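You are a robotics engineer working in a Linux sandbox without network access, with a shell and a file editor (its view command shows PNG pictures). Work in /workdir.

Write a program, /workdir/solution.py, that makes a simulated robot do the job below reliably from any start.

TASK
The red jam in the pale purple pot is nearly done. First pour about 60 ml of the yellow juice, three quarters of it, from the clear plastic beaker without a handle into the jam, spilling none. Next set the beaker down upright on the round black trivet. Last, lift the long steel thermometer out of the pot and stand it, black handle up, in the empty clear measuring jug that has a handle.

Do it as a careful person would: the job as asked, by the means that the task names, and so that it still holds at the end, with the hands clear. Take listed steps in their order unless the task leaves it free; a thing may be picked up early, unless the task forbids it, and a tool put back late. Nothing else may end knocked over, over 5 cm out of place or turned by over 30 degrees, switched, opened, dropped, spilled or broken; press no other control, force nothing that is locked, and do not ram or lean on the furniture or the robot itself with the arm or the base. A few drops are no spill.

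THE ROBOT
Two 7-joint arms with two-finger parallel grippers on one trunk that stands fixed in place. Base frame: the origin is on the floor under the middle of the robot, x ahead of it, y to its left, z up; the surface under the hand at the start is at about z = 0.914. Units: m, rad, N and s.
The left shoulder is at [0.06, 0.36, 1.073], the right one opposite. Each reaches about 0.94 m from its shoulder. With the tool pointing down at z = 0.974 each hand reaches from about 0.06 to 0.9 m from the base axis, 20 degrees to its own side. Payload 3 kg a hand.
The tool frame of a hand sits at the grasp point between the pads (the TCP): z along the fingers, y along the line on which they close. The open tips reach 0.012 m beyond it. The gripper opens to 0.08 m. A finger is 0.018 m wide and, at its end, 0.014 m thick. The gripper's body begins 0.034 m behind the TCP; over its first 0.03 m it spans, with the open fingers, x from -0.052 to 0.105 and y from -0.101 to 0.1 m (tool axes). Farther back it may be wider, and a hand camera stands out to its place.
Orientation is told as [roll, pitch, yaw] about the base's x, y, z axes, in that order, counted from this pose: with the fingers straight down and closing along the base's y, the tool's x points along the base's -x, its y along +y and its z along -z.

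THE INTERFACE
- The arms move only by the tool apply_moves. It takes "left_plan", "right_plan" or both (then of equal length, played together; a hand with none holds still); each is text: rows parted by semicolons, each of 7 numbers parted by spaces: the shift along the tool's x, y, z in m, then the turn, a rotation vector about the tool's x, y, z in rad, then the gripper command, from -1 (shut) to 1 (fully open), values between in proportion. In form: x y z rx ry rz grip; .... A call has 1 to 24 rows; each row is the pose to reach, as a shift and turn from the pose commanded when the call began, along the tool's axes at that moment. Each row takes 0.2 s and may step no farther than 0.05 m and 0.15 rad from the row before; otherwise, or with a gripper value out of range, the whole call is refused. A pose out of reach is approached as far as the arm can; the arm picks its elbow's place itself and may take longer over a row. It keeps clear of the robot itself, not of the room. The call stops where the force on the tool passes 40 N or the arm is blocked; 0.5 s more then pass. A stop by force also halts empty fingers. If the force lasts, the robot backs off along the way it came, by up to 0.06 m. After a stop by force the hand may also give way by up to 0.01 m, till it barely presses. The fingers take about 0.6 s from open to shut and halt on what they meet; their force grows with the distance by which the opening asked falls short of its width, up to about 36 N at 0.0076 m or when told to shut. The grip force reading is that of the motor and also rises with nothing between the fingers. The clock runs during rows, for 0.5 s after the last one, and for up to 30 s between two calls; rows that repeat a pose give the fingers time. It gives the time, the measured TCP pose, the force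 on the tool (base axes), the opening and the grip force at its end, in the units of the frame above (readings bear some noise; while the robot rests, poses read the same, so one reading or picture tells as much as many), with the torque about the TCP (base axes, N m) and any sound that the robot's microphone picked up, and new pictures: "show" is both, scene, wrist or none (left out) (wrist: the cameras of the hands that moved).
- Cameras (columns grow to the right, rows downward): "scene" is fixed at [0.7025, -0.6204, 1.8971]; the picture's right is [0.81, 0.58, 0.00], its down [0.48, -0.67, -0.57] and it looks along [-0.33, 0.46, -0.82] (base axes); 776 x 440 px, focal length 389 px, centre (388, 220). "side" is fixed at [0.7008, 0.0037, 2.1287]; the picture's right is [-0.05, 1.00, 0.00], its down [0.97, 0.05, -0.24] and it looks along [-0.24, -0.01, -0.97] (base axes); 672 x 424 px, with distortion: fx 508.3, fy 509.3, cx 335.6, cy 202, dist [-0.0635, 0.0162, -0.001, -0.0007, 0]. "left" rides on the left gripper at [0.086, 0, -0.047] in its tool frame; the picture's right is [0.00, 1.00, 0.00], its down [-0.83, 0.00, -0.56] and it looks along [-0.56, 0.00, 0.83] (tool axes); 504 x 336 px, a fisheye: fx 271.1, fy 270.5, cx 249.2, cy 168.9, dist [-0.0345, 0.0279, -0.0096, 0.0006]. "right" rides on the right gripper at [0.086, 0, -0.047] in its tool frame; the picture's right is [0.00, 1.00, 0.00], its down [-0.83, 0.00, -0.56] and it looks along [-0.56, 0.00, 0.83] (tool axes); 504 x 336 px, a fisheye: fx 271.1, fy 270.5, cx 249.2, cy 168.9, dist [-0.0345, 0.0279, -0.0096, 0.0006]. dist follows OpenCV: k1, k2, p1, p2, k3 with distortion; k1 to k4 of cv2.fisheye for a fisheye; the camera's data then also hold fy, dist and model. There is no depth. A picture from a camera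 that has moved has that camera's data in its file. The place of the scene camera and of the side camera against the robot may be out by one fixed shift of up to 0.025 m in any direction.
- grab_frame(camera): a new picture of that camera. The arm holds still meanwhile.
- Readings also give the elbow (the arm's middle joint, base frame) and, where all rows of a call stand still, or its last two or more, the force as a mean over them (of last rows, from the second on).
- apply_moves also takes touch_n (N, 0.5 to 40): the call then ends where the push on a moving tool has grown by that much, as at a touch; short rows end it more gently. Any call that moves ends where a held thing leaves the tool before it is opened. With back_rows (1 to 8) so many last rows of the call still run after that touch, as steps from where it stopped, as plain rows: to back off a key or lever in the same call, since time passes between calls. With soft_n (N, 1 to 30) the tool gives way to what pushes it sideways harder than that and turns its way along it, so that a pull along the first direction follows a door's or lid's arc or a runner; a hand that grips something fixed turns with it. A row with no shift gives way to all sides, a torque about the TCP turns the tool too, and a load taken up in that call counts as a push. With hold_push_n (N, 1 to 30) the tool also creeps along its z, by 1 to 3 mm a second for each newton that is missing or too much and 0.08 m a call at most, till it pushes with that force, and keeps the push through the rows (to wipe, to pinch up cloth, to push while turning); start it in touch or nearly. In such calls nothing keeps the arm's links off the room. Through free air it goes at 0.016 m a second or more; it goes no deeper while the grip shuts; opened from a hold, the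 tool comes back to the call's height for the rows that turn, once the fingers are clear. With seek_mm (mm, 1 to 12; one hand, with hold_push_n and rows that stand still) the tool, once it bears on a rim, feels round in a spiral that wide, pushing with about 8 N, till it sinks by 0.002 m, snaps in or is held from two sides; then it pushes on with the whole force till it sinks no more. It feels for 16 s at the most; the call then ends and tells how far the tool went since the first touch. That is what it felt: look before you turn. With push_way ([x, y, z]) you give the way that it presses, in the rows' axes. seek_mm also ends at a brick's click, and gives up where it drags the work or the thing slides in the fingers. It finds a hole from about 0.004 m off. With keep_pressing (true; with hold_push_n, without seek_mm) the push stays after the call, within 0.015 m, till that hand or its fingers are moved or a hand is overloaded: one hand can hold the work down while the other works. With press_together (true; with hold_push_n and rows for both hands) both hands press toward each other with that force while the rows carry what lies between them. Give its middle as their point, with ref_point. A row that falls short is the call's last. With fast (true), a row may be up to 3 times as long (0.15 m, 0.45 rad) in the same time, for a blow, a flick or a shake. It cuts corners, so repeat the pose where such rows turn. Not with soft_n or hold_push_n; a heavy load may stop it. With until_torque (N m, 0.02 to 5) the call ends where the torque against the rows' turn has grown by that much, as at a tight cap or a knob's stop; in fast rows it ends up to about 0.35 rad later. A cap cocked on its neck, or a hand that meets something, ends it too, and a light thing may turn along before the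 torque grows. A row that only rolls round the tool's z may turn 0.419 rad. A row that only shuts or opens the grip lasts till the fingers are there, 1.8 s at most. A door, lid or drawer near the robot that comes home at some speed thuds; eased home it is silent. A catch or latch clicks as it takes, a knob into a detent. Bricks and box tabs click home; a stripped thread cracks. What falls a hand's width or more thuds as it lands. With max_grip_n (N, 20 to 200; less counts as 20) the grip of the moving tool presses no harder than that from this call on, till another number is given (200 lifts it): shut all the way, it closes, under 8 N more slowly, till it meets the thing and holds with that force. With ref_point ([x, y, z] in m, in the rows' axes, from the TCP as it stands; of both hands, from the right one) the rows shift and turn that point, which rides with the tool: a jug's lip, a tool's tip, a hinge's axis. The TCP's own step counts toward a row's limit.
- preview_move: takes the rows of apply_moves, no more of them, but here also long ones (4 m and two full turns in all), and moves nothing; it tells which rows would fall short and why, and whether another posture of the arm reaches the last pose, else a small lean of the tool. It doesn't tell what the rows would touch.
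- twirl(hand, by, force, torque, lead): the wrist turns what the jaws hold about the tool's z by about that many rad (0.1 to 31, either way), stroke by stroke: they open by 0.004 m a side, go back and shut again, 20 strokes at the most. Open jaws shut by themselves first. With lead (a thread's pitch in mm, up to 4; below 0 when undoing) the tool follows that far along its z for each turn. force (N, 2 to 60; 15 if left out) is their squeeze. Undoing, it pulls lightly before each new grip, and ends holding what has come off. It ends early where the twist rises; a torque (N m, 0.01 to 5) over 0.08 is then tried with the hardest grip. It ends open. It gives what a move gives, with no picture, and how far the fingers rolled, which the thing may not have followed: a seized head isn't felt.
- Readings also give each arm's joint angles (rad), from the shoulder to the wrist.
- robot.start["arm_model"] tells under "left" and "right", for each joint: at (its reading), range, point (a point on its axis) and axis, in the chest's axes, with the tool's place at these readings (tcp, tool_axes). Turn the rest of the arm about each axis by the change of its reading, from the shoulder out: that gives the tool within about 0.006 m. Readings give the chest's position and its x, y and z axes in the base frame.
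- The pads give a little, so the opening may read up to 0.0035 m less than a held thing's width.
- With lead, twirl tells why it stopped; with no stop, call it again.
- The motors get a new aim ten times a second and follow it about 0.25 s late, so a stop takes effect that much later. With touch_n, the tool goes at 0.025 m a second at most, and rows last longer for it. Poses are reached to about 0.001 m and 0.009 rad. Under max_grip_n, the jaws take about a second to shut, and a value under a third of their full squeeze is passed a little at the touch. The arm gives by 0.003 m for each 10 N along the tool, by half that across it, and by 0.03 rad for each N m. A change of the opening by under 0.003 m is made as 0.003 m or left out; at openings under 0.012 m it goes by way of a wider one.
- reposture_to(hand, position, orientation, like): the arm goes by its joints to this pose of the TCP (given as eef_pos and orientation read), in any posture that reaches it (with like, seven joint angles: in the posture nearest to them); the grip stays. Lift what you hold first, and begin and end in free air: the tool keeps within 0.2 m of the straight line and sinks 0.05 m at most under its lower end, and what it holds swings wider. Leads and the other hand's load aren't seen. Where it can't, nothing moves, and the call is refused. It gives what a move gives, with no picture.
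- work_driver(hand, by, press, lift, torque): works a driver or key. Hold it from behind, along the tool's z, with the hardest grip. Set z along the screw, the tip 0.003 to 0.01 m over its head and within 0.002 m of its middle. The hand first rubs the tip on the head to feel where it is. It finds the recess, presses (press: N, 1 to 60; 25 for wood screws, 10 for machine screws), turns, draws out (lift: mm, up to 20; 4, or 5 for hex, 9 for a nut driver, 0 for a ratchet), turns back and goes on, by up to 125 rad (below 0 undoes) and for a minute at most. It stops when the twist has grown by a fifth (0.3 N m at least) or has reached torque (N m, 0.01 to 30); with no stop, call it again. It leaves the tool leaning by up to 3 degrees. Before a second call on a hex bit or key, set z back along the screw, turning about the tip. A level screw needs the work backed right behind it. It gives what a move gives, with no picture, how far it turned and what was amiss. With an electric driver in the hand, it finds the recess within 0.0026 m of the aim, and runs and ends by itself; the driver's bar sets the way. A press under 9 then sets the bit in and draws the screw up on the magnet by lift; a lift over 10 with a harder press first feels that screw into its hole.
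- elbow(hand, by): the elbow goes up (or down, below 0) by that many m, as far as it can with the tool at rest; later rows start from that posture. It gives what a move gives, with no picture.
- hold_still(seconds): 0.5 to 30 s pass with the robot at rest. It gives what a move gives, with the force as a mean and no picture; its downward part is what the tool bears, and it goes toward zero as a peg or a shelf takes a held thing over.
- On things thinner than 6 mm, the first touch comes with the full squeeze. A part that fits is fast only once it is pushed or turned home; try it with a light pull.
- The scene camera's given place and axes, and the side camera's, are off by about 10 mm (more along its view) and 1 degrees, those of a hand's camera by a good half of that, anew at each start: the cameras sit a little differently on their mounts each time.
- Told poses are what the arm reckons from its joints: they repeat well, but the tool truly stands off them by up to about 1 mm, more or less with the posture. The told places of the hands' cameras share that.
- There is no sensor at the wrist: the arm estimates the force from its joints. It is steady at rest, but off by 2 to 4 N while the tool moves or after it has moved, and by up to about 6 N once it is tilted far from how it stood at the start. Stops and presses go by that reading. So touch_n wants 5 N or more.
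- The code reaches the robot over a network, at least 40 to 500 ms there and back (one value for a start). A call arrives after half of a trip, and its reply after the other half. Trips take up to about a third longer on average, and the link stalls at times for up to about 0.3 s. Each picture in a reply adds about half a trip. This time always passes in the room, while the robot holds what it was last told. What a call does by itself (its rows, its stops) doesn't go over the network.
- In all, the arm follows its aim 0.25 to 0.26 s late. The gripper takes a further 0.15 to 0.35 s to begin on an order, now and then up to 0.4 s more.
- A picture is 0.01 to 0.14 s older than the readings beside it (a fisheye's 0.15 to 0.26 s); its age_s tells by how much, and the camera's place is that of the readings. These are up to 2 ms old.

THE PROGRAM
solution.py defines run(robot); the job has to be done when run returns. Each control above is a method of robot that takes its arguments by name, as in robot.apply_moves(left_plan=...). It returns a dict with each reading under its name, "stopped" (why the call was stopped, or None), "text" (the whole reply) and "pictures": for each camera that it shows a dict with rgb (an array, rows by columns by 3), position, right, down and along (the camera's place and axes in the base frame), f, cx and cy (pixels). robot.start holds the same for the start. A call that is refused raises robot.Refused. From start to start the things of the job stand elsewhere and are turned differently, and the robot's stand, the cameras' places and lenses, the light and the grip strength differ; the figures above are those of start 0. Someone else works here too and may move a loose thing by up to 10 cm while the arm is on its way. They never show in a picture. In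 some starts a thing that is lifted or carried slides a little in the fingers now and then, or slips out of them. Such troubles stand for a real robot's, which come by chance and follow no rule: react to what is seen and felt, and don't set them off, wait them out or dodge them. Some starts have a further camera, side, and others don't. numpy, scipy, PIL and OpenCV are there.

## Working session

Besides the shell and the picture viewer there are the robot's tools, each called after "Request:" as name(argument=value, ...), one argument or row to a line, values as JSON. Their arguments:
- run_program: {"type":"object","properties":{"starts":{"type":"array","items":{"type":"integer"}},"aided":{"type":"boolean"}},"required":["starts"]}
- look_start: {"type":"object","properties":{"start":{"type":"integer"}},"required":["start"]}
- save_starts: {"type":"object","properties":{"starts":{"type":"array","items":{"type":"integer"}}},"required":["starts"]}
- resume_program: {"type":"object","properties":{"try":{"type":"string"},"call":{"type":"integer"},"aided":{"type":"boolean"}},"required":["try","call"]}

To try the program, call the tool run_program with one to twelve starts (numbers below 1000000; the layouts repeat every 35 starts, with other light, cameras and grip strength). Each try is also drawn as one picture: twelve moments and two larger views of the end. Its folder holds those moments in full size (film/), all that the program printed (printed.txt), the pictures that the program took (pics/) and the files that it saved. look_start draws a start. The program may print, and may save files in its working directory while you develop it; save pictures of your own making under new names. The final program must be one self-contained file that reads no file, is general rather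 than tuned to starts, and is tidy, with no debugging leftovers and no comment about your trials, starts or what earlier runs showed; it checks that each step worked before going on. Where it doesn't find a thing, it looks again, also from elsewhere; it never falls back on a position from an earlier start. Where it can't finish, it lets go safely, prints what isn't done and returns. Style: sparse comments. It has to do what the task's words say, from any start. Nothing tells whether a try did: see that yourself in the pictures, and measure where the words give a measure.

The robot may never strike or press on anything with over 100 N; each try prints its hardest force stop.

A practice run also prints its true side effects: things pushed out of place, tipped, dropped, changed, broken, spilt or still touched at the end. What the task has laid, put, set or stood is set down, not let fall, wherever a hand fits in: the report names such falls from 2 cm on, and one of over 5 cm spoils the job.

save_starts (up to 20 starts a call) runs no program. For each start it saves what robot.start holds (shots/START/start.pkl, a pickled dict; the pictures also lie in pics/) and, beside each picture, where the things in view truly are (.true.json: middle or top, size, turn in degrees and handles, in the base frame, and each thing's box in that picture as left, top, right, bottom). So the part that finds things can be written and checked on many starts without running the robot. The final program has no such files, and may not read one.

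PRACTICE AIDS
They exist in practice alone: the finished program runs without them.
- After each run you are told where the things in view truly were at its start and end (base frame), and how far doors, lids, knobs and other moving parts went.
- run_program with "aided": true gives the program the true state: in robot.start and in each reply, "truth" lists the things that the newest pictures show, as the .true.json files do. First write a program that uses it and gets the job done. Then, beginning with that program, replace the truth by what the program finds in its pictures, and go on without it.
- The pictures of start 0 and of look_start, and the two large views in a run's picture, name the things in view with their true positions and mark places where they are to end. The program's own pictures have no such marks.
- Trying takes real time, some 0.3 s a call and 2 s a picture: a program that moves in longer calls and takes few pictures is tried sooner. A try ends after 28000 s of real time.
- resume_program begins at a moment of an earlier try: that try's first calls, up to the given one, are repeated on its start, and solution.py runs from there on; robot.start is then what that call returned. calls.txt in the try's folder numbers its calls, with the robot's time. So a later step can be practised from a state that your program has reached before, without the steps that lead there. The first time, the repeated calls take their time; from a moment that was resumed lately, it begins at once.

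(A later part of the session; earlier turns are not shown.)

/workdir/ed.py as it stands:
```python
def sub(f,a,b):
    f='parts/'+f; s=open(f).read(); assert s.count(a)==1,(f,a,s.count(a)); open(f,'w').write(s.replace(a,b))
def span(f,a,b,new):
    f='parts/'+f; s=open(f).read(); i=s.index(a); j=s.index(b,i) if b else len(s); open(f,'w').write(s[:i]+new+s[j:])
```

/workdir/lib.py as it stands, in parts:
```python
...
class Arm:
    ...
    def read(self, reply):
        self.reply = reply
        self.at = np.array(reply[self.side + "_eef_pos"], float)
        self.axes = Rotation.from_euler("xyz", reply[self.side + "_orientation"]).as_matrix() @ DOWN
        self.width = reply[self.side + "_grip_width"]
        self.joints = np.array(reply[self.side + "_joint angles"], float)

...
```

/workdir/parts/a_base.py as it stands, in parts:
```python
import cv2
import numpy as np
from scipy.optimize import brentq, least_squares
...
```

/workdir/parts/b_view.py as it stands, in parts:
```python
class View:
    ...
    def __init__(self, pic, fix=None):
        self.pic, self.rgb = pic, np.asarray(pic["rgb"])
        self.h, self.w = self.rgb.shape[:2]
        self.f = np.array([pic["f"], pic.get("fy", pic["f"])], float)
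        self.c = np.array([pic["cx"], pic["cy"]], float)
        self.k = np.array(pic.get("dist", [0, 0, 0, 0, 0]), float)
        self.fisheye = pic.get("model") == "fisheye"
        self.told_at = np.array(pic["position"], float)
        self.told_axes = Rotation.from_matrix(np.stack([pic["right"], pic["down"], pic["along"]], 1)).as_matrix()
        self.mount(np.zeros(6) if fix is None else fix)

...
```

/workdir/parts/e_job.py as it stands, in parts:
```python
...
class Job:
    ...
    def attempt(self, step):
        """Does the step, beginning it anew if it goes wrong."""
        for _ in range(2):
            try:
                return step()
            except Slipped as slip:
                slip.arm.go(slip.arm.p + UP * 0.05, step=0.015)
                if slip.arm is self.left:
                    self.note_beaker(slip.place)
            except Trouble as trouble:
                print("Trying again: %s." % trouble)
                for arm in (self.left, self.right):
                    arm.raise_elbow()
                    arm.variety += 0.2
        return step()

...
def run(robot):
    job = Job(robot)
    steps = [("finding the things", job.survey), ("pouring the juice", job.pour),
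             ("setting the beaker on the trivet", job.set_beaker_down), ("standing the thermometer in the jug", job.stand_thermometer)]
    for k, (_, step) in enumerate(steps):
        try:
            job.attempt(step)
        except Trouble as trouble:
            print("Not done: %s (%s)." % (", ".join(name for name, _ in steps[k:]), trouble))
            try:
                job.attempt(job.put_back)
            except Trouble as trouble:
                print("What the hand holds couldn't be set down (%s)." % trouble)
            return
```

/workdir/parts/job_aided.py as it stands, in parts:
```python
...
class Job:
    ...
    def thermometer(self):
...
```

View /workdir/v/a.png

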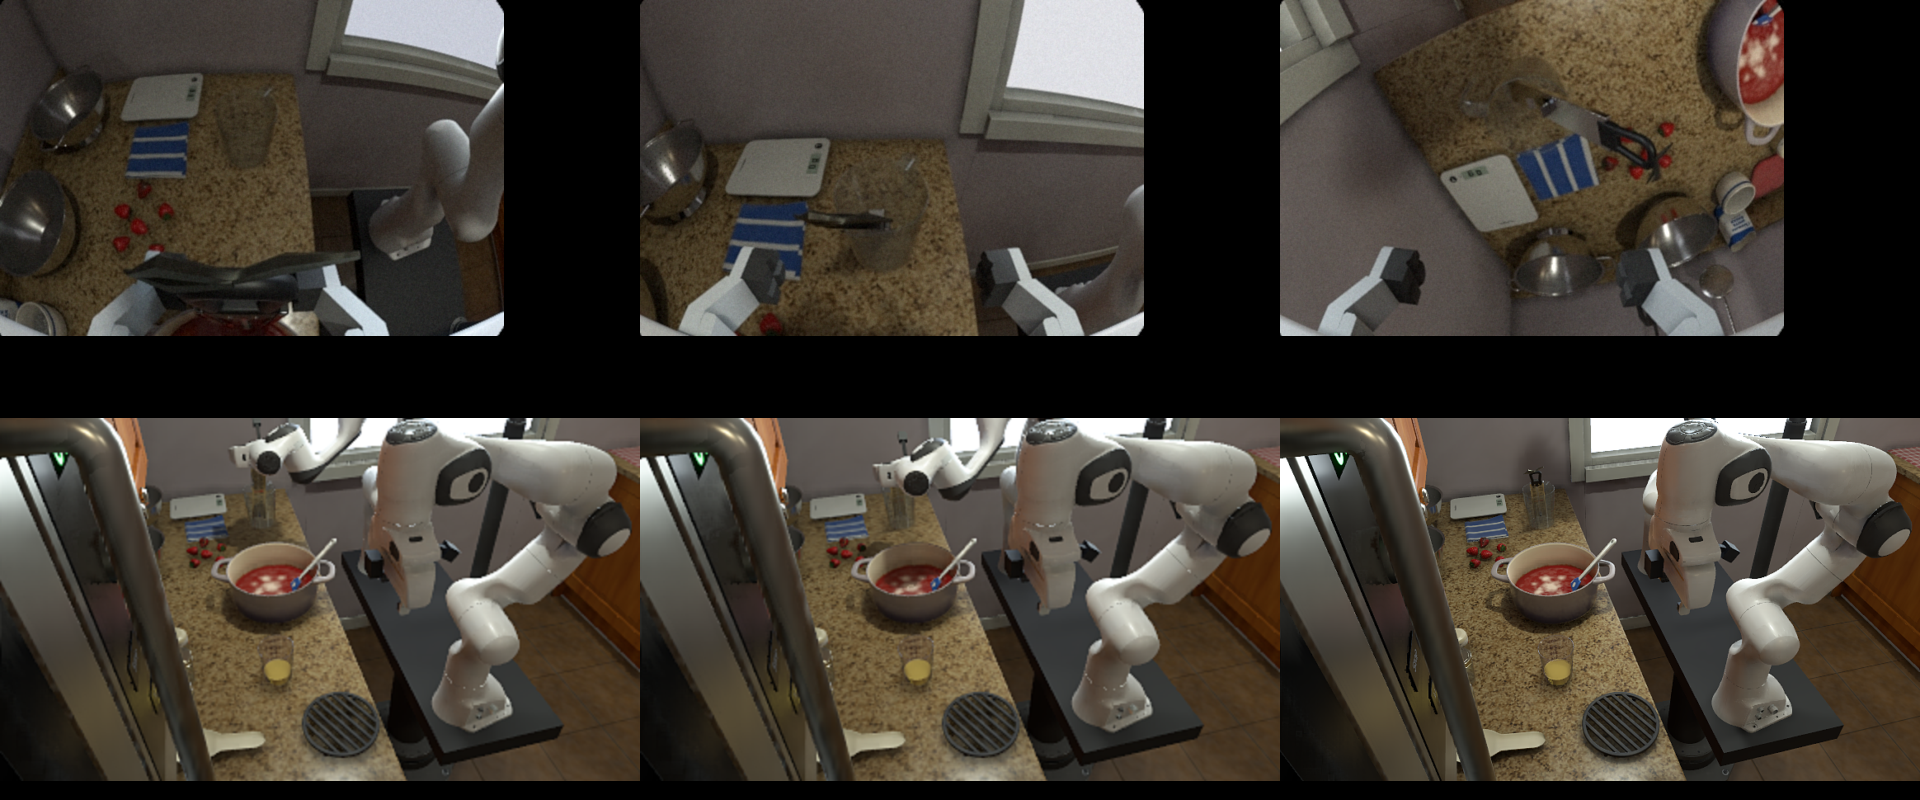

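```bash
cd /workdir
echo 'sh mklib.sh; cat lib.py parts/e_job.py > solution.py' > final.sh; sh final.sh; wc solution.py; python3 - <<'E'
import ast,re,collections
s=open('solution.py').read(); t=ast.parse(s)
names=collections.Counter(re.findall(r'[A-Za-z_]\w*',s))
for n in ast.walk(t):
    if isinstance(n,(ast.FunctionDef,ast.ClassDef)) and names[n.name]<2: print('unused',n.name)
    if isinstance(n,ast.Name) and isinstance(n.ctx,ast.Store) and names[n.id]<2: print('unused var',n.id)
    if isinstance(n,ast.Attribute) and isinstance(n.ctx,ast.Store) and len(re.findall(r'\.'+n.attr+r'\b',s))<2: print('unused attr',n.attr)
print(max(len(l) for l in s.splitlines()), sum(len(l)>130 for l in s.splitlines()))
E
python3 -m pyflakes solution.py 2>&1 | head; sed -n 75,124p parts/b_view.py; cat parts/c_fit.py; cat mklib.sh
```

```text
 1324  8041 63215 solution.py
unused attr pic
147 8
python3.13: No module named pyflakes
    flat = []
    for v in (a, b):
        grey, ok = v.sample(cv2.cvtColor(v.rgb, cv2.COLOR_RGB2GRAY).astype(np.float32), grid)
        ok &= (v.at[2] - TOP) / np.linalg.norm(grid - v.at, axis=-1) > 0.55
        grey = np.log(grey + 8)
        flat.append((cv2.GaussianBlur(grey, (0, 0), 0.9) - cv2.GaussianBlur(grey, (0, 0), 4), ok))
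    (A, oka), (B, okb) = flat
    m = half + reach
    pa, pb = [], []
    for i in range(m, A.shape[0] - m, 16):
        for j in range(m, A.shape[1] - m, 16):
            box = np.s_[i - half:i + half + 1, j - half:j + half + 1]
            if not (oka[box].all() and okb[box].all()):
                continue
            score = cv2.matchTemplate(B[i - m:i + m + 1, j - m:j + m + 1], A[box], cv2.TM_CCOEFF_NORMED)
            r, c = np.unravel_index(score.argmax(), score.shape)
            if score[r, c] < 0.72 or min(r, c) < 1 or max(r, c) >= 2 * reach:
                continue
            rest = score.copy()
            rest[max(r - 2, 0):r + 3, max(c - 2, 0):c + 3] = 0
            if rest.max() > 0.8 * score[r, c]:
                continue
            shift = [k - reach + 0.5 * (s[0] - s[2]) / (s[0] - 2 * s[1] + s[2] - 1e-9)
                     for k, s in ((r, score[r - 1:r + 2, c]), (c, score[r, c - 1:c + 2]))]
            pa.append(grid[i, j])
            pb.append(grid[i, j] + step * np.r_[shift, 0])
    if len(pa) < 6:
        return None
    return a.project(pa), b.project(pb)


def find_mount(views, fix=np.zeros(6)):
    """The camera's shift and turn on its mount that make the counter's specks agree in all views."""
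    prior = np.array([0.005] * 3 + [0.01] * 3)
    for reach in (14, 5):
        for v in views:
            v.mount(fix)
        pairs = [(a, b, counter_matches(a, b, reach=reach)) for i, a in enumerate(views) for b in views[i + 1:i + 4]]
        pairs = [p for p in pairs if p[2] is not None]

        def misfit(x):
            for v in views:
                v.mount(x * prior)
            gaps = [(a.on_level(ua, TOP) - b.on_level(ub, TOP))[:, :2].ravel() for a, b, (ua, ub) in pairs]
            return np.r_[softened(np.concatenate(gaps + [[]]) / (0.00014 * reach)) * 0.5, x]

        fix = least_squares(misfit, fix / prior).x * prior
    for v in views:
        v.mount(fix)
    return fix


def pixels(image, uv):
    uv = np.asarray(uv, np.float32)
    return cv2.remap(image, uv, None, cv2.INTER_LINEAR, borderMode=cv2.BORDER_REPLICATE)


def log_colour(view, blur=0.7):
    return np.log(cv2.GaussianBlur(view.rgb.astype(np.float32), (0, 0), blur) + 6)


def darkness(view):
    return -np.log(cv2.GaussianBlur(view.rgb.max(-1).astype(np.float32), (0, 0), 0.6) + 10)


def greyness(view):
    r, g, b = np.moveaxis(log_colour(view, 1.0), -1, 0)
    return b - r


def haze(view):
    """Greyness where the counter shows, bare or through clear plastic; not a number on and beside all else."""
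    grey = greyness(view)
    counter, ok = view.sample(grey, level_grid((0.52, 0), (0.14, 0.75), 0.01, TOP))
    extra = cv2.GaussianBlur(grey, (0, 0), 1.5) - np.percentile(counter[ok], 35) if ok.any() else grey
    solid = cv2.morphologyEx(((extra > 0.52) | (extra < -0.3)).astype(np.uint8), cv2.MORPH_OPEN, np.ones((4, 4)))
    return np.where(cv2.dilate(solid, np.ones((9, 9))), np.float32(np.nan), grey)


def blueness(view):
    return log_colour(view)[..., 2]


def dimness(view):
    return -log_colour(view, 1.2)[..., 1]


def warmth(view):
    return -greyness(view)


def redness(view):
    r, g, b = np.moveaxis(log_colour(view), -1, 0)
    return r - g


def yellowness(view):
    r, g, b = np.moveaxis(log_colour(view), -1, 0)
    return (g - b) - 1.3 * (r - g)


def snap(view, image, uv, normal, reach, least):
    """Moves outline pixels along their normals to where the image falls; tells which of them found an edge."""
    steps = np.arange(-reach - 2, reach + 2.01, 0.5)
    line = pixels(image, uv[:, None] + steps[:, None] * normal[:, None])
    drop = (line[:, :-6] + line[:, 1:-5] + line[:, 2:-4] - line[:, 4:-2] - line[:, 5:-1] - line[:, 6:]) / 3
    steps, drop = steps[3:-3], np.nan_to_num(drop)
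    k = np.clip((drop * np.exp(-0.35 * (steps / reach) ** 2)).argmax(1), 1, len(steps) - 2)
    a, b, c = (drop[np.arange(len(k)), k + i] for i in (-1, 0, 1))
    shift = steps[k] + 0.25 * np.clip((a - c) / np.minimum(a - 2 * b + c, -1e-6), -1, 1)
    return uv + normal * shift[:, None], view.inside(uv, 3) & (b > least) & (b >= a) & (b >= c)


def fit_edges(shots, spread, reaches, least, x=None):
    """Fits x, which is about 0 +- spread, so that for each (view, image, outline) the pixels and outward normals
    outline(view, x) lie on the image's edges. Gives x and, for each view, the share of the outline that does."""
    spread = np.asarray(spread, float)
    x = 0 * spread if x is None else x

    def gaps(x):
        return [np.sum((outline(v, x)[0] - hit) * normal, 1)[ok] for (v, _, outline), (hit, ok, normal) in zip(shots, found)]

    for reach in reaches:
        found = []
        for v, image, outline in shots:
            uv, normal = outline(v, x)
            found.append((*snap(v, image, uv, normal, reach, least), normal))
        x = spread * least_squares(lambda y: np.r_[0.7 * softened(np.concatenate(gaps(y * spread)) / (0.3 * reach)), y],
                                   x / spread, max_nfev=12).x
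    return x, [np.sum(np.abs(g) < 1.2) / len(f[1]) for g, f in zip(gaps(x), found)]


def tube_outline(view, line, radius):
    across = unit(np.cross(np.gradient(line, axis=-2), line - view.at)) * radius
    sides = view.project(line + across), view.project(line - across)
    normal = unit(sides[0] - sides[1] + 1e-9)
    return np.concatenate(sides, -2), np.concatenate([normal, -normal], -2)


def circle_outline(view, middle, radius, angles=np.arange(0, 360, 4) * DEG):
    uv, outside = (view.project(middle + (radius + d) * heading(angles)) for d in (0, 0.001))
    normal = unit(np.gradient(uv, axis=0) + 1e-9)[:, ::-1] * [1, -1]
    return uv, normal * np.sign(np.sum(normal * (outside - uv), 1))[:, None]
cat parts/a_base.py parts/consts.py parts/b_view.py parts/c_fit.py parts/c_juice.py parts/c_find.py parts/d_motion.py > lib.py
```

```bash
cd /workdir; python3 - <<'E'
from ed import *
sub('b_view.py','self.pic, self.rgb = pic, np.asarray(pic["rgb"])','self.rgb = np.asarray(pic["rgb"])')
sub('a_base.py','import cv2\n','''"""Pours three quarters of the juice into the jam, sets the beaker on the trivet and stands the thermometer in the jug.

Everything is found with the hand cameras. The left hand works with the beaker, the right one with the thermometer.
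A pose is a pair of a position and a rotation matrix.
"""
import cv2
''')
sub('e_job.py','            except Trouble as trouble:\n                print("Trying again','            except (Trouble, ValueError) as trouble:\n                print("Trying again')
sub('e_job.py','''            job.attempt(step)
        except Trouble as trouble:''','''            job.attempt(step)
        except (Trouble, ValueError) as trouble:''')
s=open('parts/e_job.py').read()
s=s.rstrip('\n')+'\n    print("Done; about %.0f of %.0f ml of juice were poured." % (job.start - job.juice, job.start))\n'
open('parts/e_job.py','w').write(s)
E
sh final.sh; awk 'length>128{print FILENAME": "FNR": "$0}' parts/{a_base,consts,b_view,c_fit,c_juice,c_find,d_motion,e_job}.py; grep -n "\.pic\b" *.py parts/*.py | head -3; grep -n "#" solution.py
```

```text
parts/c_juice.py: 58:     """Fits the juice in the held beaker, which is ml +- doubt. Gives the ml, the beaker's pose in the tool frame and how well they fit."""
parts/c_find.py: 24:     votes = -sum(cv2.filter2D(s * weight, -1, o / r * band / band.sum(), borderType=cv2.BORDER_CONSTANT) for s, o in zip(slope, out))
parts/c_find.py: 47:     return [(yellowness, beaker_radius(level), level, 0.03), (greyness, 0.0453, BEAKER_HEIGHT, 0.02), (warmth, 0.0415, BEAKER_HEIGHT, 0.02)]
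parts/c_find.py: 141:     x, shares = fit_edges([(v, darkness(v), outline) for v in views], [0.004, 0.003, 0.002, 0.02, 0.02, 0.05], (8, 5, 3, 2), 0.12)
parts/d_motion.py: 70:                 gaps = np.minimum(gaps, np.hypot(np.maximum(out, 0), np.maximum(over, 0)) + np.minimum(np.maximum(out, over), 0))
parts/d_motion.py: 265:             short = self.reply["stopped"] or "out of reach" in self.reply["text"] or np.linalg.norm(self.at - rows[-1][0]) > 0.015
parts/e_job.py: 13:     misfits = [(BEAKER_WALL + BEAKER_RIDGE * np.abs(np.sin(BEAKER_FACETS * (at - places) / 2)) - width) ** 2 for at, width in felt]
parts/e_job.py: 150:                 options.append([(p - 0.06 * R[:, 2], R), (p, R), self.pinch(way - PINCH_RANGE), self.pinch(way + PINCH_RANGE), (p + UP * 0.06, R)])
parts/e_job.py: 195:             options = [[arm.carrying(*tipped(rim + p, way, a)) for a in (lean, READ_LEAN, 65 * DEG, 85 * DEG)] for p, way, lean in plans]
parts/e_job.py: 372:         if arm.go(*inside, step=0.005, touch_n=7) and arm.go(*leaning, step=0.015) and self.lower(arm, raised(leaning, -0.035), 0.03, 0.045):
parts/e_job.py: 388:                 arm.travel([[view_pose(jug.place + UP * 0.26, 0.26, yaw + off, dip)] for off in (0, -20, 20) for dip in (35, 50)])
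parts/e_job.py: 450:              ("setting the beaker on the trivet", job.set_beaker_down), ("standing the thermometer in the jug", job.stand_thermometer)]
lib0.py:93:        self.pic, self.rgb = pic, np.asarray(pic["rgb"])
parts/vis0.py:8:        self.pic, self.rgb = pic, np.asarray(pic["rgb"])
380:    # Closing the image fills in the figures printed on the wall.
822:                # A call that breaks off may have moved the hand: go on from where it is.
1156:        # After a slip the clip may hold it higher than before.
1236:            # The open fingers go a little lower before they draw back, to pass under the tie on the loop.
```

```bash
cd /workdir && cat final.sh && wc -l parts/*.py solution.py && awk 'length>128 {print FILENAME": "FNR": "length}' parts/*.py
```

```text
sh mklib.sh; cat lib.py parts/e_job.py > solution.py
    90 parts/a_base.py
   124 parts/b_view.py
    85 parts/base0.py
   166 parts/c_find.py
    93 parts/c_fit.py
    75 parts/c_juice.py
    14 parts/consts.py
   307 parts/d_motion.py
   461 parts/e_job.py
    33 parts/exp1.py
    61 parts/exp2.py
    15 parts/exp3.py
    44 parts/exp4.py
    92 parts/fit0.py
    85 parts/harness.py
    25 parts/hook_creep.py
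    34 parts/hook_down.py
    19 parts/hook_drop.py
    32 parts/hook_lift.py
    43 parts/hook_lift2.py
    14 parts/hook_rest.py
    39 parts/hook_slip.py
    15 parts/hook_spat.py
     4 parts/hook_therm.py
    16 parts/hook_trace.py
   300 parts/job_aided.py
    56 parts/kin0.py
   129 parts/vis0.py
  1330 solution.py
  3801 total
parts/c_find.py: 24: 133
parts/c_find.py: 47: 140
parts/c_find.py: 141: 130
parts/c_juice.py: 58: 139
parts/d_motion.py: 70: 129
parts/d_motion.py: 265: 130
parts/e_job.py: 13: 131
parts/e_job.py: 150: 147
parts/e_job.py: 195: 137
parts/e_job.py: 372: 141
parts/e_job.py: 388: 130
parts/e_job.py: 450: 135
parts/exp4.py: 12: 154
parts/harness.py: 22: 169
parts/harness.py: 37: 148
parts/harness.py: 38: 187
parts/harness.py: 61: 175
parts/harness.py: 62: 153
parts/harness.py: 63: 241
parts/harness.py: 67: 135
parts/harness.py: 79: 188
parts/hook_creep.py: 9: 158
parts/hook_creep.py: 18: 250
parts/hook_down.py: 18: 232
parts/hook_lift2.py: 38: 139
parts/hook_rest.py: 9: 150
parts/hook_rest.py: 10: 139
parts/hook_slip.py: 4: 150
parts/hook_slip.py: 12: 149
parts/hook_slip.py: 25: 155
parts/hook_spat.py: 6: 164
parts/hook_spat.py: 8: 147
parts/hook_trace.py: 13: 145
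parts/job_aided.py: 26: 197
parts/job_aided.py: 42: 178
parts/job_aided.py: 117: 138
parts/job_aided.py: 139: 134
parts/job_aided.py: 156: 159
parts/job_aided.py: 210: 155
parts/job_aided.py: 252: 147
```

```bash
cd /workdir && sed -n 1,460p solution.py
```

```text
"""Pours three quarters of the juice into the jam, sets the beaker on the trivet and stands the thermometer in the jug.

Everything is found with the hand cameras. The left hand works with the beaker, the right one with the thermometer.
A pose is a pair of a position and a rotation matrix.
"""
import cv2
import numpy as np
from scipy.optimize import brentq, least_squares
from scipy.spatial.transform import Rotation

TOP = 0.914
UP = np.array([0.0, 0.0, 1.0])
DOWN = np.diag([-1.0, 1.0, -1.0])
DEG = np.pi / 180
CAMERA_AT = np.array([0.086, 0.0, -0.047])
CAMERA_AXES = np.array([[0.0, -0.82703, -0.56216], [1.0, 0.0, 0.0], [0.0, -0.56216, 0.82703]])


class Trouble(Exception):
    """A step did not work."""


class NoWay(Trouble):
    """No free way to the pose was found."""


class Slipped(Trouble):
    """The held thing has left the fingers of that arm, at that place."""

    def __init__(self, arm, place):
        super().__init__("it slipped out of the %s hand" % arm.side)
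        self.arm, self.place = arm, place


def unit(v):
    v = np.asarray(v, float)
    return v / np.linalg.norm(v, axis=-1, keepdims=True)


def turn(v):
    v = np.array(v, float)
    return Rotation.from_rotvec(v.reshape(-1, 3)).as_matrix().reshape(v.shape + (3,))


def rotvec(R):
    return Rotation.from_matrix(R.reshape(-1, 3, 3)).as_rotvec().reshape(R.shape[:-1])


def heading(a):
    return np.stack([np.cos(a), np.sin(a), 0 * np.asarray(a, float)], -1)


def bearing(v):
    return np.arctan2(v[..., 1], v[..., 0])


def wrap(a):
    return (a + np.pi) % (2 * np.pi) - np.pi


def at_height(p, z):
    return np.array([p[0], p[1], z])


def apart(a, b):
    return np.hypot(a[0] - b[0], a[1] - b[1])


def ring(middle, radius, n=90):
    return np.asarray(middle) + radius * heading(np.arange(n) * 2 * np.pi / n)


def chained(a, b):
    return a[0] + a[1] @ b[0], a[1] @ b[1]


def inverse(pose):
    return -pose[1].T @ pose[0], pose[1].T


def raised(pose, height):
    return pose[0] + UP * height, pose[1]


def view_pose(target, distance, yaw, dip):
    """The hand's pose that has its camera look at the target."""
    along = heading(yaw * DEG) * np.cos(dip * DEG) - UP * np.sin(dip * DEG)
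    right = heading((yaw + 90) * DEG)
    R = np.stack([right, np.cross(along, right), along], 1) @ CAMERA_AXES.T
    return target - distance * along - R @ CAMERA_AT, R

JUICE_ML, POUR_SHARE = 80.0, 0.75
CLUTTER_BACK, CLUTTER_UP, CUPBOARD_BACK, CUPBOARD_UP, SIDE_LIMIT = 0.405, 0.1, 0.41, 0.465, 0.79
POT_HEIGHT, POT_REACH = 0.122, 0.186
BEAKER_HEIGHT, BEAKER_FLOOR, BEAKER_BORE, BEAKER_FLARE = 0.102, 0.002, 0.0337, 0.085
BEAKER_WALL, BEAKER_RIDGE, BEAKER_FACETS, LIP_HEAD = 0.00275, 0.00205, 14, 0.0023
PINCH_HEIGHT, PINCH_RADIUS, PINCH_GAP, PINCH_RANGE = 0.077, 0.0393, 0.044, 14 * DEG
TRIVET_RADIUS, TRIVET_HEIGHT = 0.09, 0.018
JUG_HEIGHT, JUG_FLOOR, JUG_REACH = 0.145, 0.004, 0.11
CLIP_RADIUS, CLIP_HEIGHT, CLIP_LEAN = 0.1328, 0.1668, 8 * DEG
FOOT_DEPTH, GRIP_HEIGHT, LOOP_RADIUS = 0.1635, 0.111, 0.0046
CARRY_LEANS, READ_LEAN = np.array([10, 25, 38]) * DEG, 45 * DEG
LEAST_GAP, BARRED = 0.008, 100.0
FINGER_ROW, LAST_ROW = 246, 332


class View:
    """A picture with its camera; `fix` is the shift and turn of the camera on its mount."""

    def __init__(self, pic, fix=None):
        self.rgb = np.asarray(pic["rgb"])
        self.h, self.w = self.rgb.shape[:2]
        self.f = np.array([pic["f"], pic.get("fy", pic["f"])], float)
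        self.c = np.array([pic["cx"], pic["cy"]], float)
        self.k = np.array(pic.get("dist", [0, 0, 0, 0, 0]), float)
        self.fisheye = pic.get("model") == "fisheye"
        self.told_at = np.array(pic["position"], float)
        self.told_axes = Rotation.from_matrix(np.stack([pic["right"], pic["down"], pic["along"]], 1)).as_matrix()
        self.mount(np.zeros(6) if fix is None else fix)

    def mount(self, fix):
        self.at = self.told_at + self.told_axes @ fix[:3]
        self.axes = self.told_axes @ turn(fix[3:6])
        return self

    def bend(self, t):
        k, s = self.k, t * t
        if self.fisheye:
            return t * (1 + s * (k[0] + s * (k[1] + s * (k[2] + s * k[3]))))
        s = np.minimum(s, 1.5)
        return t * (1 + s * (k[0] + s * k[1]))

    def project(self, points):
        q = (np.asarray(points, float) - self.at) @ self.axes
        r = np.hypot(q[..., 0], q[..., 1]) + 1e-12
        t = np.minimum(np.arctan2(r, q[..., 2]), 1.4)
        return q[..., :2] * (self.bend(t if self.fisheye else np.tan(t)) / r)[..., None] * self.f + self.c

    def rays(self, uv):
        m = (np.asarray(uv, float) - self.c) / self.f
        r = np.linalg.norm(m, axis=-1) + 1e-12
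        t = r.copy()
        for _ in range(6):
            t = t + r - self.bend(t)
        t = t if self.fisheye else np.arctan(t)
        return np.concatenate([m * (np.sin(t) / r)[..., None], np.cos(t)[..., None]], -1) @ self.axes.T

    def on_level(self, uv, z):
        d = self.rays(uv)
        return self.at + d * ((z - self.at[2]) / np.minimum(d[..., 2], -1e-3))[..., None]

    def inside(self, uv, margin=2):
        u, v = uv[..., 0], uv[..., 1]
        return (u > margin) & (v > margin) & (u < self.w - 1 - margin) & (v < self.h - 1 - margin)

    def sample(self, image, points):
        uv = self.project(points).astype(np.float32)
        flat = uv.reshape(-1, 2)
        grid = np.resize(flat, (-(-len(flat) // 1000), 1000, 2))
        out = cv2.remap(image, grid, None, cv2.INTER_LINEAR, borderMode=cv2.BORDER_REPLICATE)
        out = out.reshape((-1,) + image.shape[2:])[:len(flat)]
        return out.reshape(uv.shape[:-1] + image.shape[2:]), self.inside(uv)


def level_grid(middle, half, step, z):
    xs = middle[0] + np.arange(-half[0], half[0] + step / 2, step)
    ys = middle[1] + np.arange(-half[1], half[1] + step / 2, step)
    X, Y = np.meshgrid(xs, ys, indexing="ij")
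    return np.stack([X, Y, np.full_like(X, z)], -1)


def softened(errors):
    return np.sign(errors) * np.sqrt(np.log1p(errors * errors))


def counter_matches(a, b, step=0.002, reach=14, half=11):
    """Pixel pairs of the same specks of the counter in two views."""
    grid = level_grid((a.at + b.at) / 2 + [0.08, 0, 0], (0.36, 0.42), step, TOP)
    flat = []
    for v in (a, b):
        grey, ok = v.sample(cv2.cvtColor(v.rgb, cv2.COLOR_RGB2GRAY).astype(np.float32), grid)
        ok &= (v.at[2] - TOP) / np.linalg.norm(grid - v.at, axis=-1) > 0.55
        grey = np.log(grey + 8)
        flat.append((cv2.GaussianBlur(grey, (0, 0), 0.9) - cv2.GaussianBlur(grey, (0, 0), 4), ok))
    (A, oka), (B, okb) = flat
    m = half + reach
    pa, pb = [], []
    for i in range(m, A.shape[0] - m, 16):
        for j in range(m, A.shape[1] - m, 16):
            box = np.s_[i - half:i + half + 1, j - half:j + half + 1]
            if not (oka[box].all() and okb[box].all()):
                continue
            score = cv2.matchTemplate(B[i - m:i + m + 1, j - m:j + m + 1], A[box], cv2.TM_CCOEFF_NORMED)
            r, c = np.unravel_index(score.argmax(), score.shape)
            if score[r, c] < 0.72 or min(r, c) < 1 or max(r, c) >= 2 * reach:
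                continue
            rest = score.copy()
            rest[max(r - 2, 0):r + 3, max(c - 2, 0):c + 3] = 0
            if rest.max() > 0.8 * score[r, c]:
                continue
            shift = [k - reach + 0.5 * (s[0] - s[2]) / (s[0] - 2 * s[1] + s[2] - 1e-9)
                     for k, s in ((r, score[r - 1:r + 2, c]), (c, score[r, c - 1:c + 2]))]
            pa.append(grid[i, j])
            pb.append(grid[i, j] + step * np.r_[shift, 0])
    if len(pa) < 6:
        return None
    return a.project(pa), b.project(pb)


def find_mount(views, fix=np.zeros(6)):
    """The camera's shift and turn on its mount that make the counter's specks agree in all views."""
    prior = np.array([0.005] * 3 + [0.01] * 3)
    for reach in (14, 5):
        for v in views:
            v.mount(fix)
        pairs = [(a, b, counter_matches(a, b, reach=reach)) for i, a in enumerate(views) for b in views[i + 1:i + 4]]
        pairs = [p for p in pairs if p[2] is not None]

        def misfit(x):
            for v in views:
                v.mount(x * prior)
            gaps = [(a.on_level(ua, TOP) - b.on_level(ub, TOP))[:, :2].ravel() for a, b, (ua, ub) in pairs]
            return np.r_[softened(np.concatenate(gaps + [[]]) / (0.00014 * reach)) * 0.5, x]

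        fix = least_squares(misfit, fix / prior).x * prior
    for v in views:
        v.mount(fix)
    return fix


def pixels(image, uv):
    uv = np.asarray(uv, np.float32)
    return cv2.remap(image, uv, None, cv2.INTER_LINEAR, borderMode=cv2.BORDER_REPLICATE)


def log_colour(view, blur=0.7):
    return np.log(cv2.GaussianBlur(view.rgb.astype(np.float32), (0, 0), blur) + 6)


def darkness(view):
    return -np.log(cv2.GaussianBlur(view.rgb.max(-1).astype(np.float32), (0, 0), 0.6) + 10)


def greyness(view):
    r, g, b = np.moveaxis(log_colour(view, 1.0), -1, 0)
    return b - r


def haze(view):
    """Greyness where the counter shows, bare or through clear plastic; not a number on and beside all else."""
    grey = greyness(view)
    counter, ok = view.sample(grey, level_grid((0.52, 0), (0.14, 0.75), 0.01, TOP))
    extra = cv2.GaussianBlur(grey, (0, 0), 1.5) - np.percentile(counter[ok], 35) if ok.any() else grey
    solid = cv2.morphologyEx(((extra > 0.52) | (extra < -0.3)).astype(np.uint8), cv2.MORPH_OPEN, np.ones((4, 4)))
    return np.where(cv2.dilate(solid, np.ones((9, 9))), np.float32(np.nan), grey)


def blueness(view):
    return log_colour(view)[..., 2]


def dimness(view):
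    return -log_colour(view, 1.2)[..., 1]


def warmth(view):
    return -greyness(view)


def redness(view):
    r, g, b = np.moveaxis(log_colour(view), -1, 0)
    return r - g


def yellowness(view):
    r, g, b = np.moveaxis(log_colour(view), -1, 0)
    return (g - b) - 1.3 * (r - g)


def snap(view, image, uv, normal, reach, least):
    """Moves outline pixels along their normals to where the image falls; tells which of them found an edge."""
    steps = np.arange(-reach - 2, reach + 2.01, 0.5)
    line = pixels(image, uv[:, None] + steps[:, None] * normal[:, None])
    drop = (line[:, :-6] + line[:, 1:-5] + line[:, 2:-4] - line[:, 4:-2] - line[:, 5:-1] - line[:, 6:]) / 3
    steps, drop = steps[3:-3], np.nan_to_num(drop)
    k = np.clip((drop * np.exp(-0.35 * (steps / reach) ** 2)).argmax(1), 1, len(steps) - 2)
    a, b, c = (drop[np.arange(len(k)), k + i] for i in (-1, 0, 1))
    shift = steps[k] + 0.25 * np.clip((a - c) / np.minimum(a - 2 * b + c, -1e-6), -1, 1)
    return uv + normal * shift[:, None], view.inside(uv, 3) & (b > least) & (b >= a) & (b >= c)


def fit_edges(shots, spread, reaches, least, x=None):
    """Fits x, which is about 0 +- spread, so that for each (view, image, outline) the pixels and outward normals
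    outline(view, x) lie on the image's edges. Gives x and, for each view, the share of the outline that does."""
    spread = np.asarray(spread, float)
    x = 0 * spread if x is None else x

    def gaps(x):
        return [np.sum((outline(v, x)[0] - hit) * normal, 1)[ok] for (v, _, outline), (hit, ok, normal) in zip(shots, found)]

    for reach in reaches:
        found = []
        for v, image, outline in shots:
            uv, normal = outline(v, x)
            found.append((*snap(v, image, uv, normal, reach, least), normal))
        x = spread * least_squares(lambda y: np.r_[0.7 * softened(np.concatenate(gaps(y * spread)) / (0.3 * reach)), y],
                                   x / spread, max_nfev=12).x
    return x, [np.sum(np.abs(g) < 1.2) / len(f[1]) for g, f in zip(gaps(x), found)]


def tube_outline(view, line, radius):
    across = unit(np.cross(np.gradient(line, axis=-2), line - view.at)) * radius
    sides = view.project(line + across), view.project(line - across)
    normal = unit(sides[0] - sides[1] + 1e-9)
    return np.concatenate(sides, -2), np.concatenate([normal, -normal], -2)


def circle_outline(view, middle, radius, angles=np.arange(0, 360, 4) * DEG):
    uv, outside = (view.project(middle + (radius + d) * heading(angles)) for d in (0, 0.001))
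    normal = unit(np.gradient(uv, axis=0) + 1e-9)[:, ::-1] * [1, -1]
    return uv, normal * np.sign(np.sum(normal * (outside - uv), 1))[:, None]


def beaker_radius(height):
    return BEAKER_BORE + BEAKER_FLARE * (height - BEAKER_FLOOR)


def juice_ml(lean, level):
    """The volume under a level, counted from the middle of the foot, in a beaker that leans so."""
    step = (BEAKER_HEIGHT - BEAKER_FLOOR) / 200
    h = BEAKER_FLOOR + (np.arange(200) + 0.5) * step
    r = beaker_radius(h)
    k = np.clip((h * np.cos(lean) - level) / (r * np.sin(lean)), -1, 1)
    return 1e6 * step * np.sum(r * r * (np.arccos(k) - k * np.sqrt(1 - k * k)))


def juice_level(lean, ml):
    return brentq(lambda z: juice_ml(lean, z) - np.clip(ml, 1, 170), -0.05, 0.12, xtol=1e-10)


def tip_angle(ml):
    """How far the beaker has to lean for that much juice to stay in it."""
    def staying(lean):
        return juice_ml(lean, BEAKER_HEIGHT * np.cos(lean) - beaker_radius(BEAKER_HEIGHT) * np.sin(lean) + LIP_HEAD)

    return brentq(lambda lean: staying(lean) - np.clip(ml, 2, 200), 40 * DEG, 89 * DEG)


def shore(view, foot, axis, ml):
    """The far edge of the juice's surface: along the wall and, in a tipped beaker, across the floor."""
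    if axis[2] < np.cos(28 * DEG):
        return wedge(view, foot, axis, ml)
    level = juice_level(0.01, ml)
    return circle_outline(view, foot + axis * level, beaker_radius(level), bearing(foot - view.at) + np.linspace(-2, 2, 66))


def wedge(view, foot, axis, ml):
    lean, side = np.arccos(axis[2]), unit(np.cross(axis, UP))
    low = np.cross(axis, side)
    side = side * np.sign(side @ (foot - view.at))
    level = juice_level(lean, ml)
    wet = np.arccos(np.clip((BEAKER_FLOOR * np.cos(lean) - level) / (BEAKER_BORE * np.sin(lean)), -0.99, 0.98))
    a = wet * np.linspace(-0.25, 0.95, 44)[:, None]
    out = np.cos(a) * low + np.sin(a) * side
    base, rise = axis * BEAKER_FLOOR + BEAKER_BORE * out, axis + BEAKER_FLARE * out
    wall = base + rise * ((level - base[:, 2]) / rise[:, 2])[:, None]
    floor = axis * BEAKER_FLOOR + BEAKER_BORE * (np.cos(wet) * low + np.sin(wet) * np.linspace(0.9, -0.6, 22)[:, None] * side)
    lines = [view.project(foot + line) for line in (wall, floor)]
    uv, normal = np.vstack(lines), unit(np.vstack([np.gradient(line, axis=0) for line in lines])[:, ::-1] * [1, -1])
    return uv, normal * np.sign(np.sum(normal * (uv - (lines[0][9] + lines[1][11]) / 2), 1))[:, None]


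def edge_strength(view, image, uv, normal, cap):
    fall = pixels(image, (uv - 2 * normal)[None])[0] - pixels(image, (uv + 2 * normal)[None])[0]
    return np.mean(np.clip(fall, -cap, cap) * view.inside(uv)) / cap


def gauge(view, pose, held, ml, doubt):
    """Fits the juice in the held beaker, which is ml +- doubt. Gives the ml, the beaker's pose in the tool frame and how well they fit."""
    # Closing the image fills in the figures printed on the wall.
    image = cv2.morphologyEx(yellowness(view), cv2.MORPH_CLOSE, cv2.getStructuringElement(cv2.MORPH_ELLIPSE, (13, 13)))

    def shifted(x):
        return chained((x[:3], turn(x[3:6])), held)

    def outline(v, x):
        foot, axes = chained(pose, shifted(x))
        return shore(v, foot, axes[:, 2], ml + x[6])

    starts = [np.array([0, 0, z, 0, swing, 0, more]) for z in np.arange(-0.003, 0.025, 0.003)
              for swing in np.arange(-0.3, 0.31, 0.05) for more in np.linspace(-doubt, doubt, 2 * int(doubt / 4) + 1)]
    starts.sort(key=lambda x: 4 * abs(x[2]) + 0.3 * abs(x[4]) - edge_strength(view, image, *outline(view, x), 0.12))
    spread = [0.0012, 0.0008, 0.008, 0.01, 0.08, 0.015, 2 * doubt]
    x, share = max((fit_edges([(view, image, outline)], spread, (5, 3, 2), 0.05, x) for x in starts[:4]),
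                   key=lambda fit: fit[1][0] - 0.01 * np.sum((fit[0] / spread) ** 2))
    return ml + x[6], shifted(x), share[0]


def find_edge(views):
    """How far ahead the counter begins: there the bright yellowish stone sets in."""
    grid = level_grid((0.32, 0), (0.17, 0.7), 0.005, TOP)
    rise = np.zeros(len(grid) - 4)
    for v in views:
        colour, ok = v.sample(log_colour(v, 1.5), grid)
        stone = 2 * colour[..., 1] - colour[..., 2]
        rise += (np.clip(stone[4:] - stone[:-4], -0.4, 0.4) * (ok[4:] & ok[:-4])).sum(1)
    return grid[2 + np.convolve(rise, np.ones(3), "same").argmax(), 0, 0]


def circle_votes(view, image, grid, radius, faint, lowest):
    """For each middle on a level grid: how much of the circle round it is an edge where the image falls outward."""
    step = grid[1, 0, 0] - grid[0, 0, 0]
    value, ok = view.sample(image, grid)
    slope = np.nan_to_num(np.gradient(cv2.GaussianBlur(value, (3, 3), 0.7)))
    weight = (ok & (view.project(grid)[..., 1] < lowest)) / np.sqrt(slope[0] ** 2 + slope[1] ** 2 + faint ** 2)
    n = int(radius / step) + 3
    out = np.mgrid[-n:n + 1, -n:n + 1] * step
    r = np.hypot(*out) + 1e-9
    band = np.exp(-0.5 * ((r - radius) / (0.6 * step)) ** 2)
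    votes = -sum(cv2.filter2D(s * weight, -1, o / r * band / band.sum(), borderType=cv2.BORDER_CONSTANT) for s, o in zip(slope, out))
    return votes - np.maximum(cv2.GaussianBlur(votes, (0, 0), 0.02 / step), 0)


def find_round(views, circles, middle, half, lowest):
    """Finds a round thing within half of middle; circles are its (feature, radius, height, faintest edge).
    Gives its place and how strongly the best views agree."""
    border = max(c[1] for c in circles) + 0.01
    grids = [level_grid(middle, np.add(half, border), 0.003, middle[2] + c[2]) for c in circles]
    images = [[c[0](v) for c in circles] for v in views]
    votes = [np.mean([circle_votes(v, image, grid, c[1], c[3], lowest) for image, grid, c in zip(row, grids, circles)], 0)
             for v, row in zip(views, images)]
    votes = np.sort(votes, 0)[-3:].mean(0)
    votes[(np.abs(grids[0][..., :2] - middle[:2]) > half).any(-1)] = -1
    best = np.unravel_index(votes.argmax(), votes.shape)
    place = at_height(grids[0][best], middle[2])
    shots = [(v, image, lambda v, x, c=c: circle_outline(v, place + np.r_[x, c[2]], c[1]))
             for v, row in zip(views, images) for image, c in zip(row, circles)]
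    return place + np.r_[fit_edges(shots, [0.004, 0.004], (3, 2), 0.04)[0], 0], votes[best]


def beaker_circles(ml):
    level = juice_level(0.01, ml)
    return [(yellowness, beaker_radius(level), level, 0.03), (greyness, 0.0453, BEAKER_HEIGHT, 0.02), (warmth, 0.0415, BEAKER_HEIGHT, 0.02)]


POT_CIRCLES = [(blueness, 0.1377, 0.1214, 0.03), (redness, 0.1234, 0.0424, 0.03)]
TRIVET_CIRCLES = [(greyness, 0.089, 0.0144, 0.04), (darkness, 0.0904, 0.014, 0.04)]
JUG_CIRCLES = [(haze, 0.061, 0.144, 0.02), (haze, 0.0489, 0.006, 0.02)]


class Round:
    """A round thing on the counter. `sure` is the score from which it counts as seen."""

    def __init__(self, room, name, circles, reach, height, sure):
        self.room, self.name, self.circles, self.reach, self.height, self.sure = room, name, circles, reach, height, sure
        self.place, self.level = None, TOP

    def put(self, place):
        self.place = place
        self.room.drums[self.name] = (place + UP * self.height, self.reach)
```

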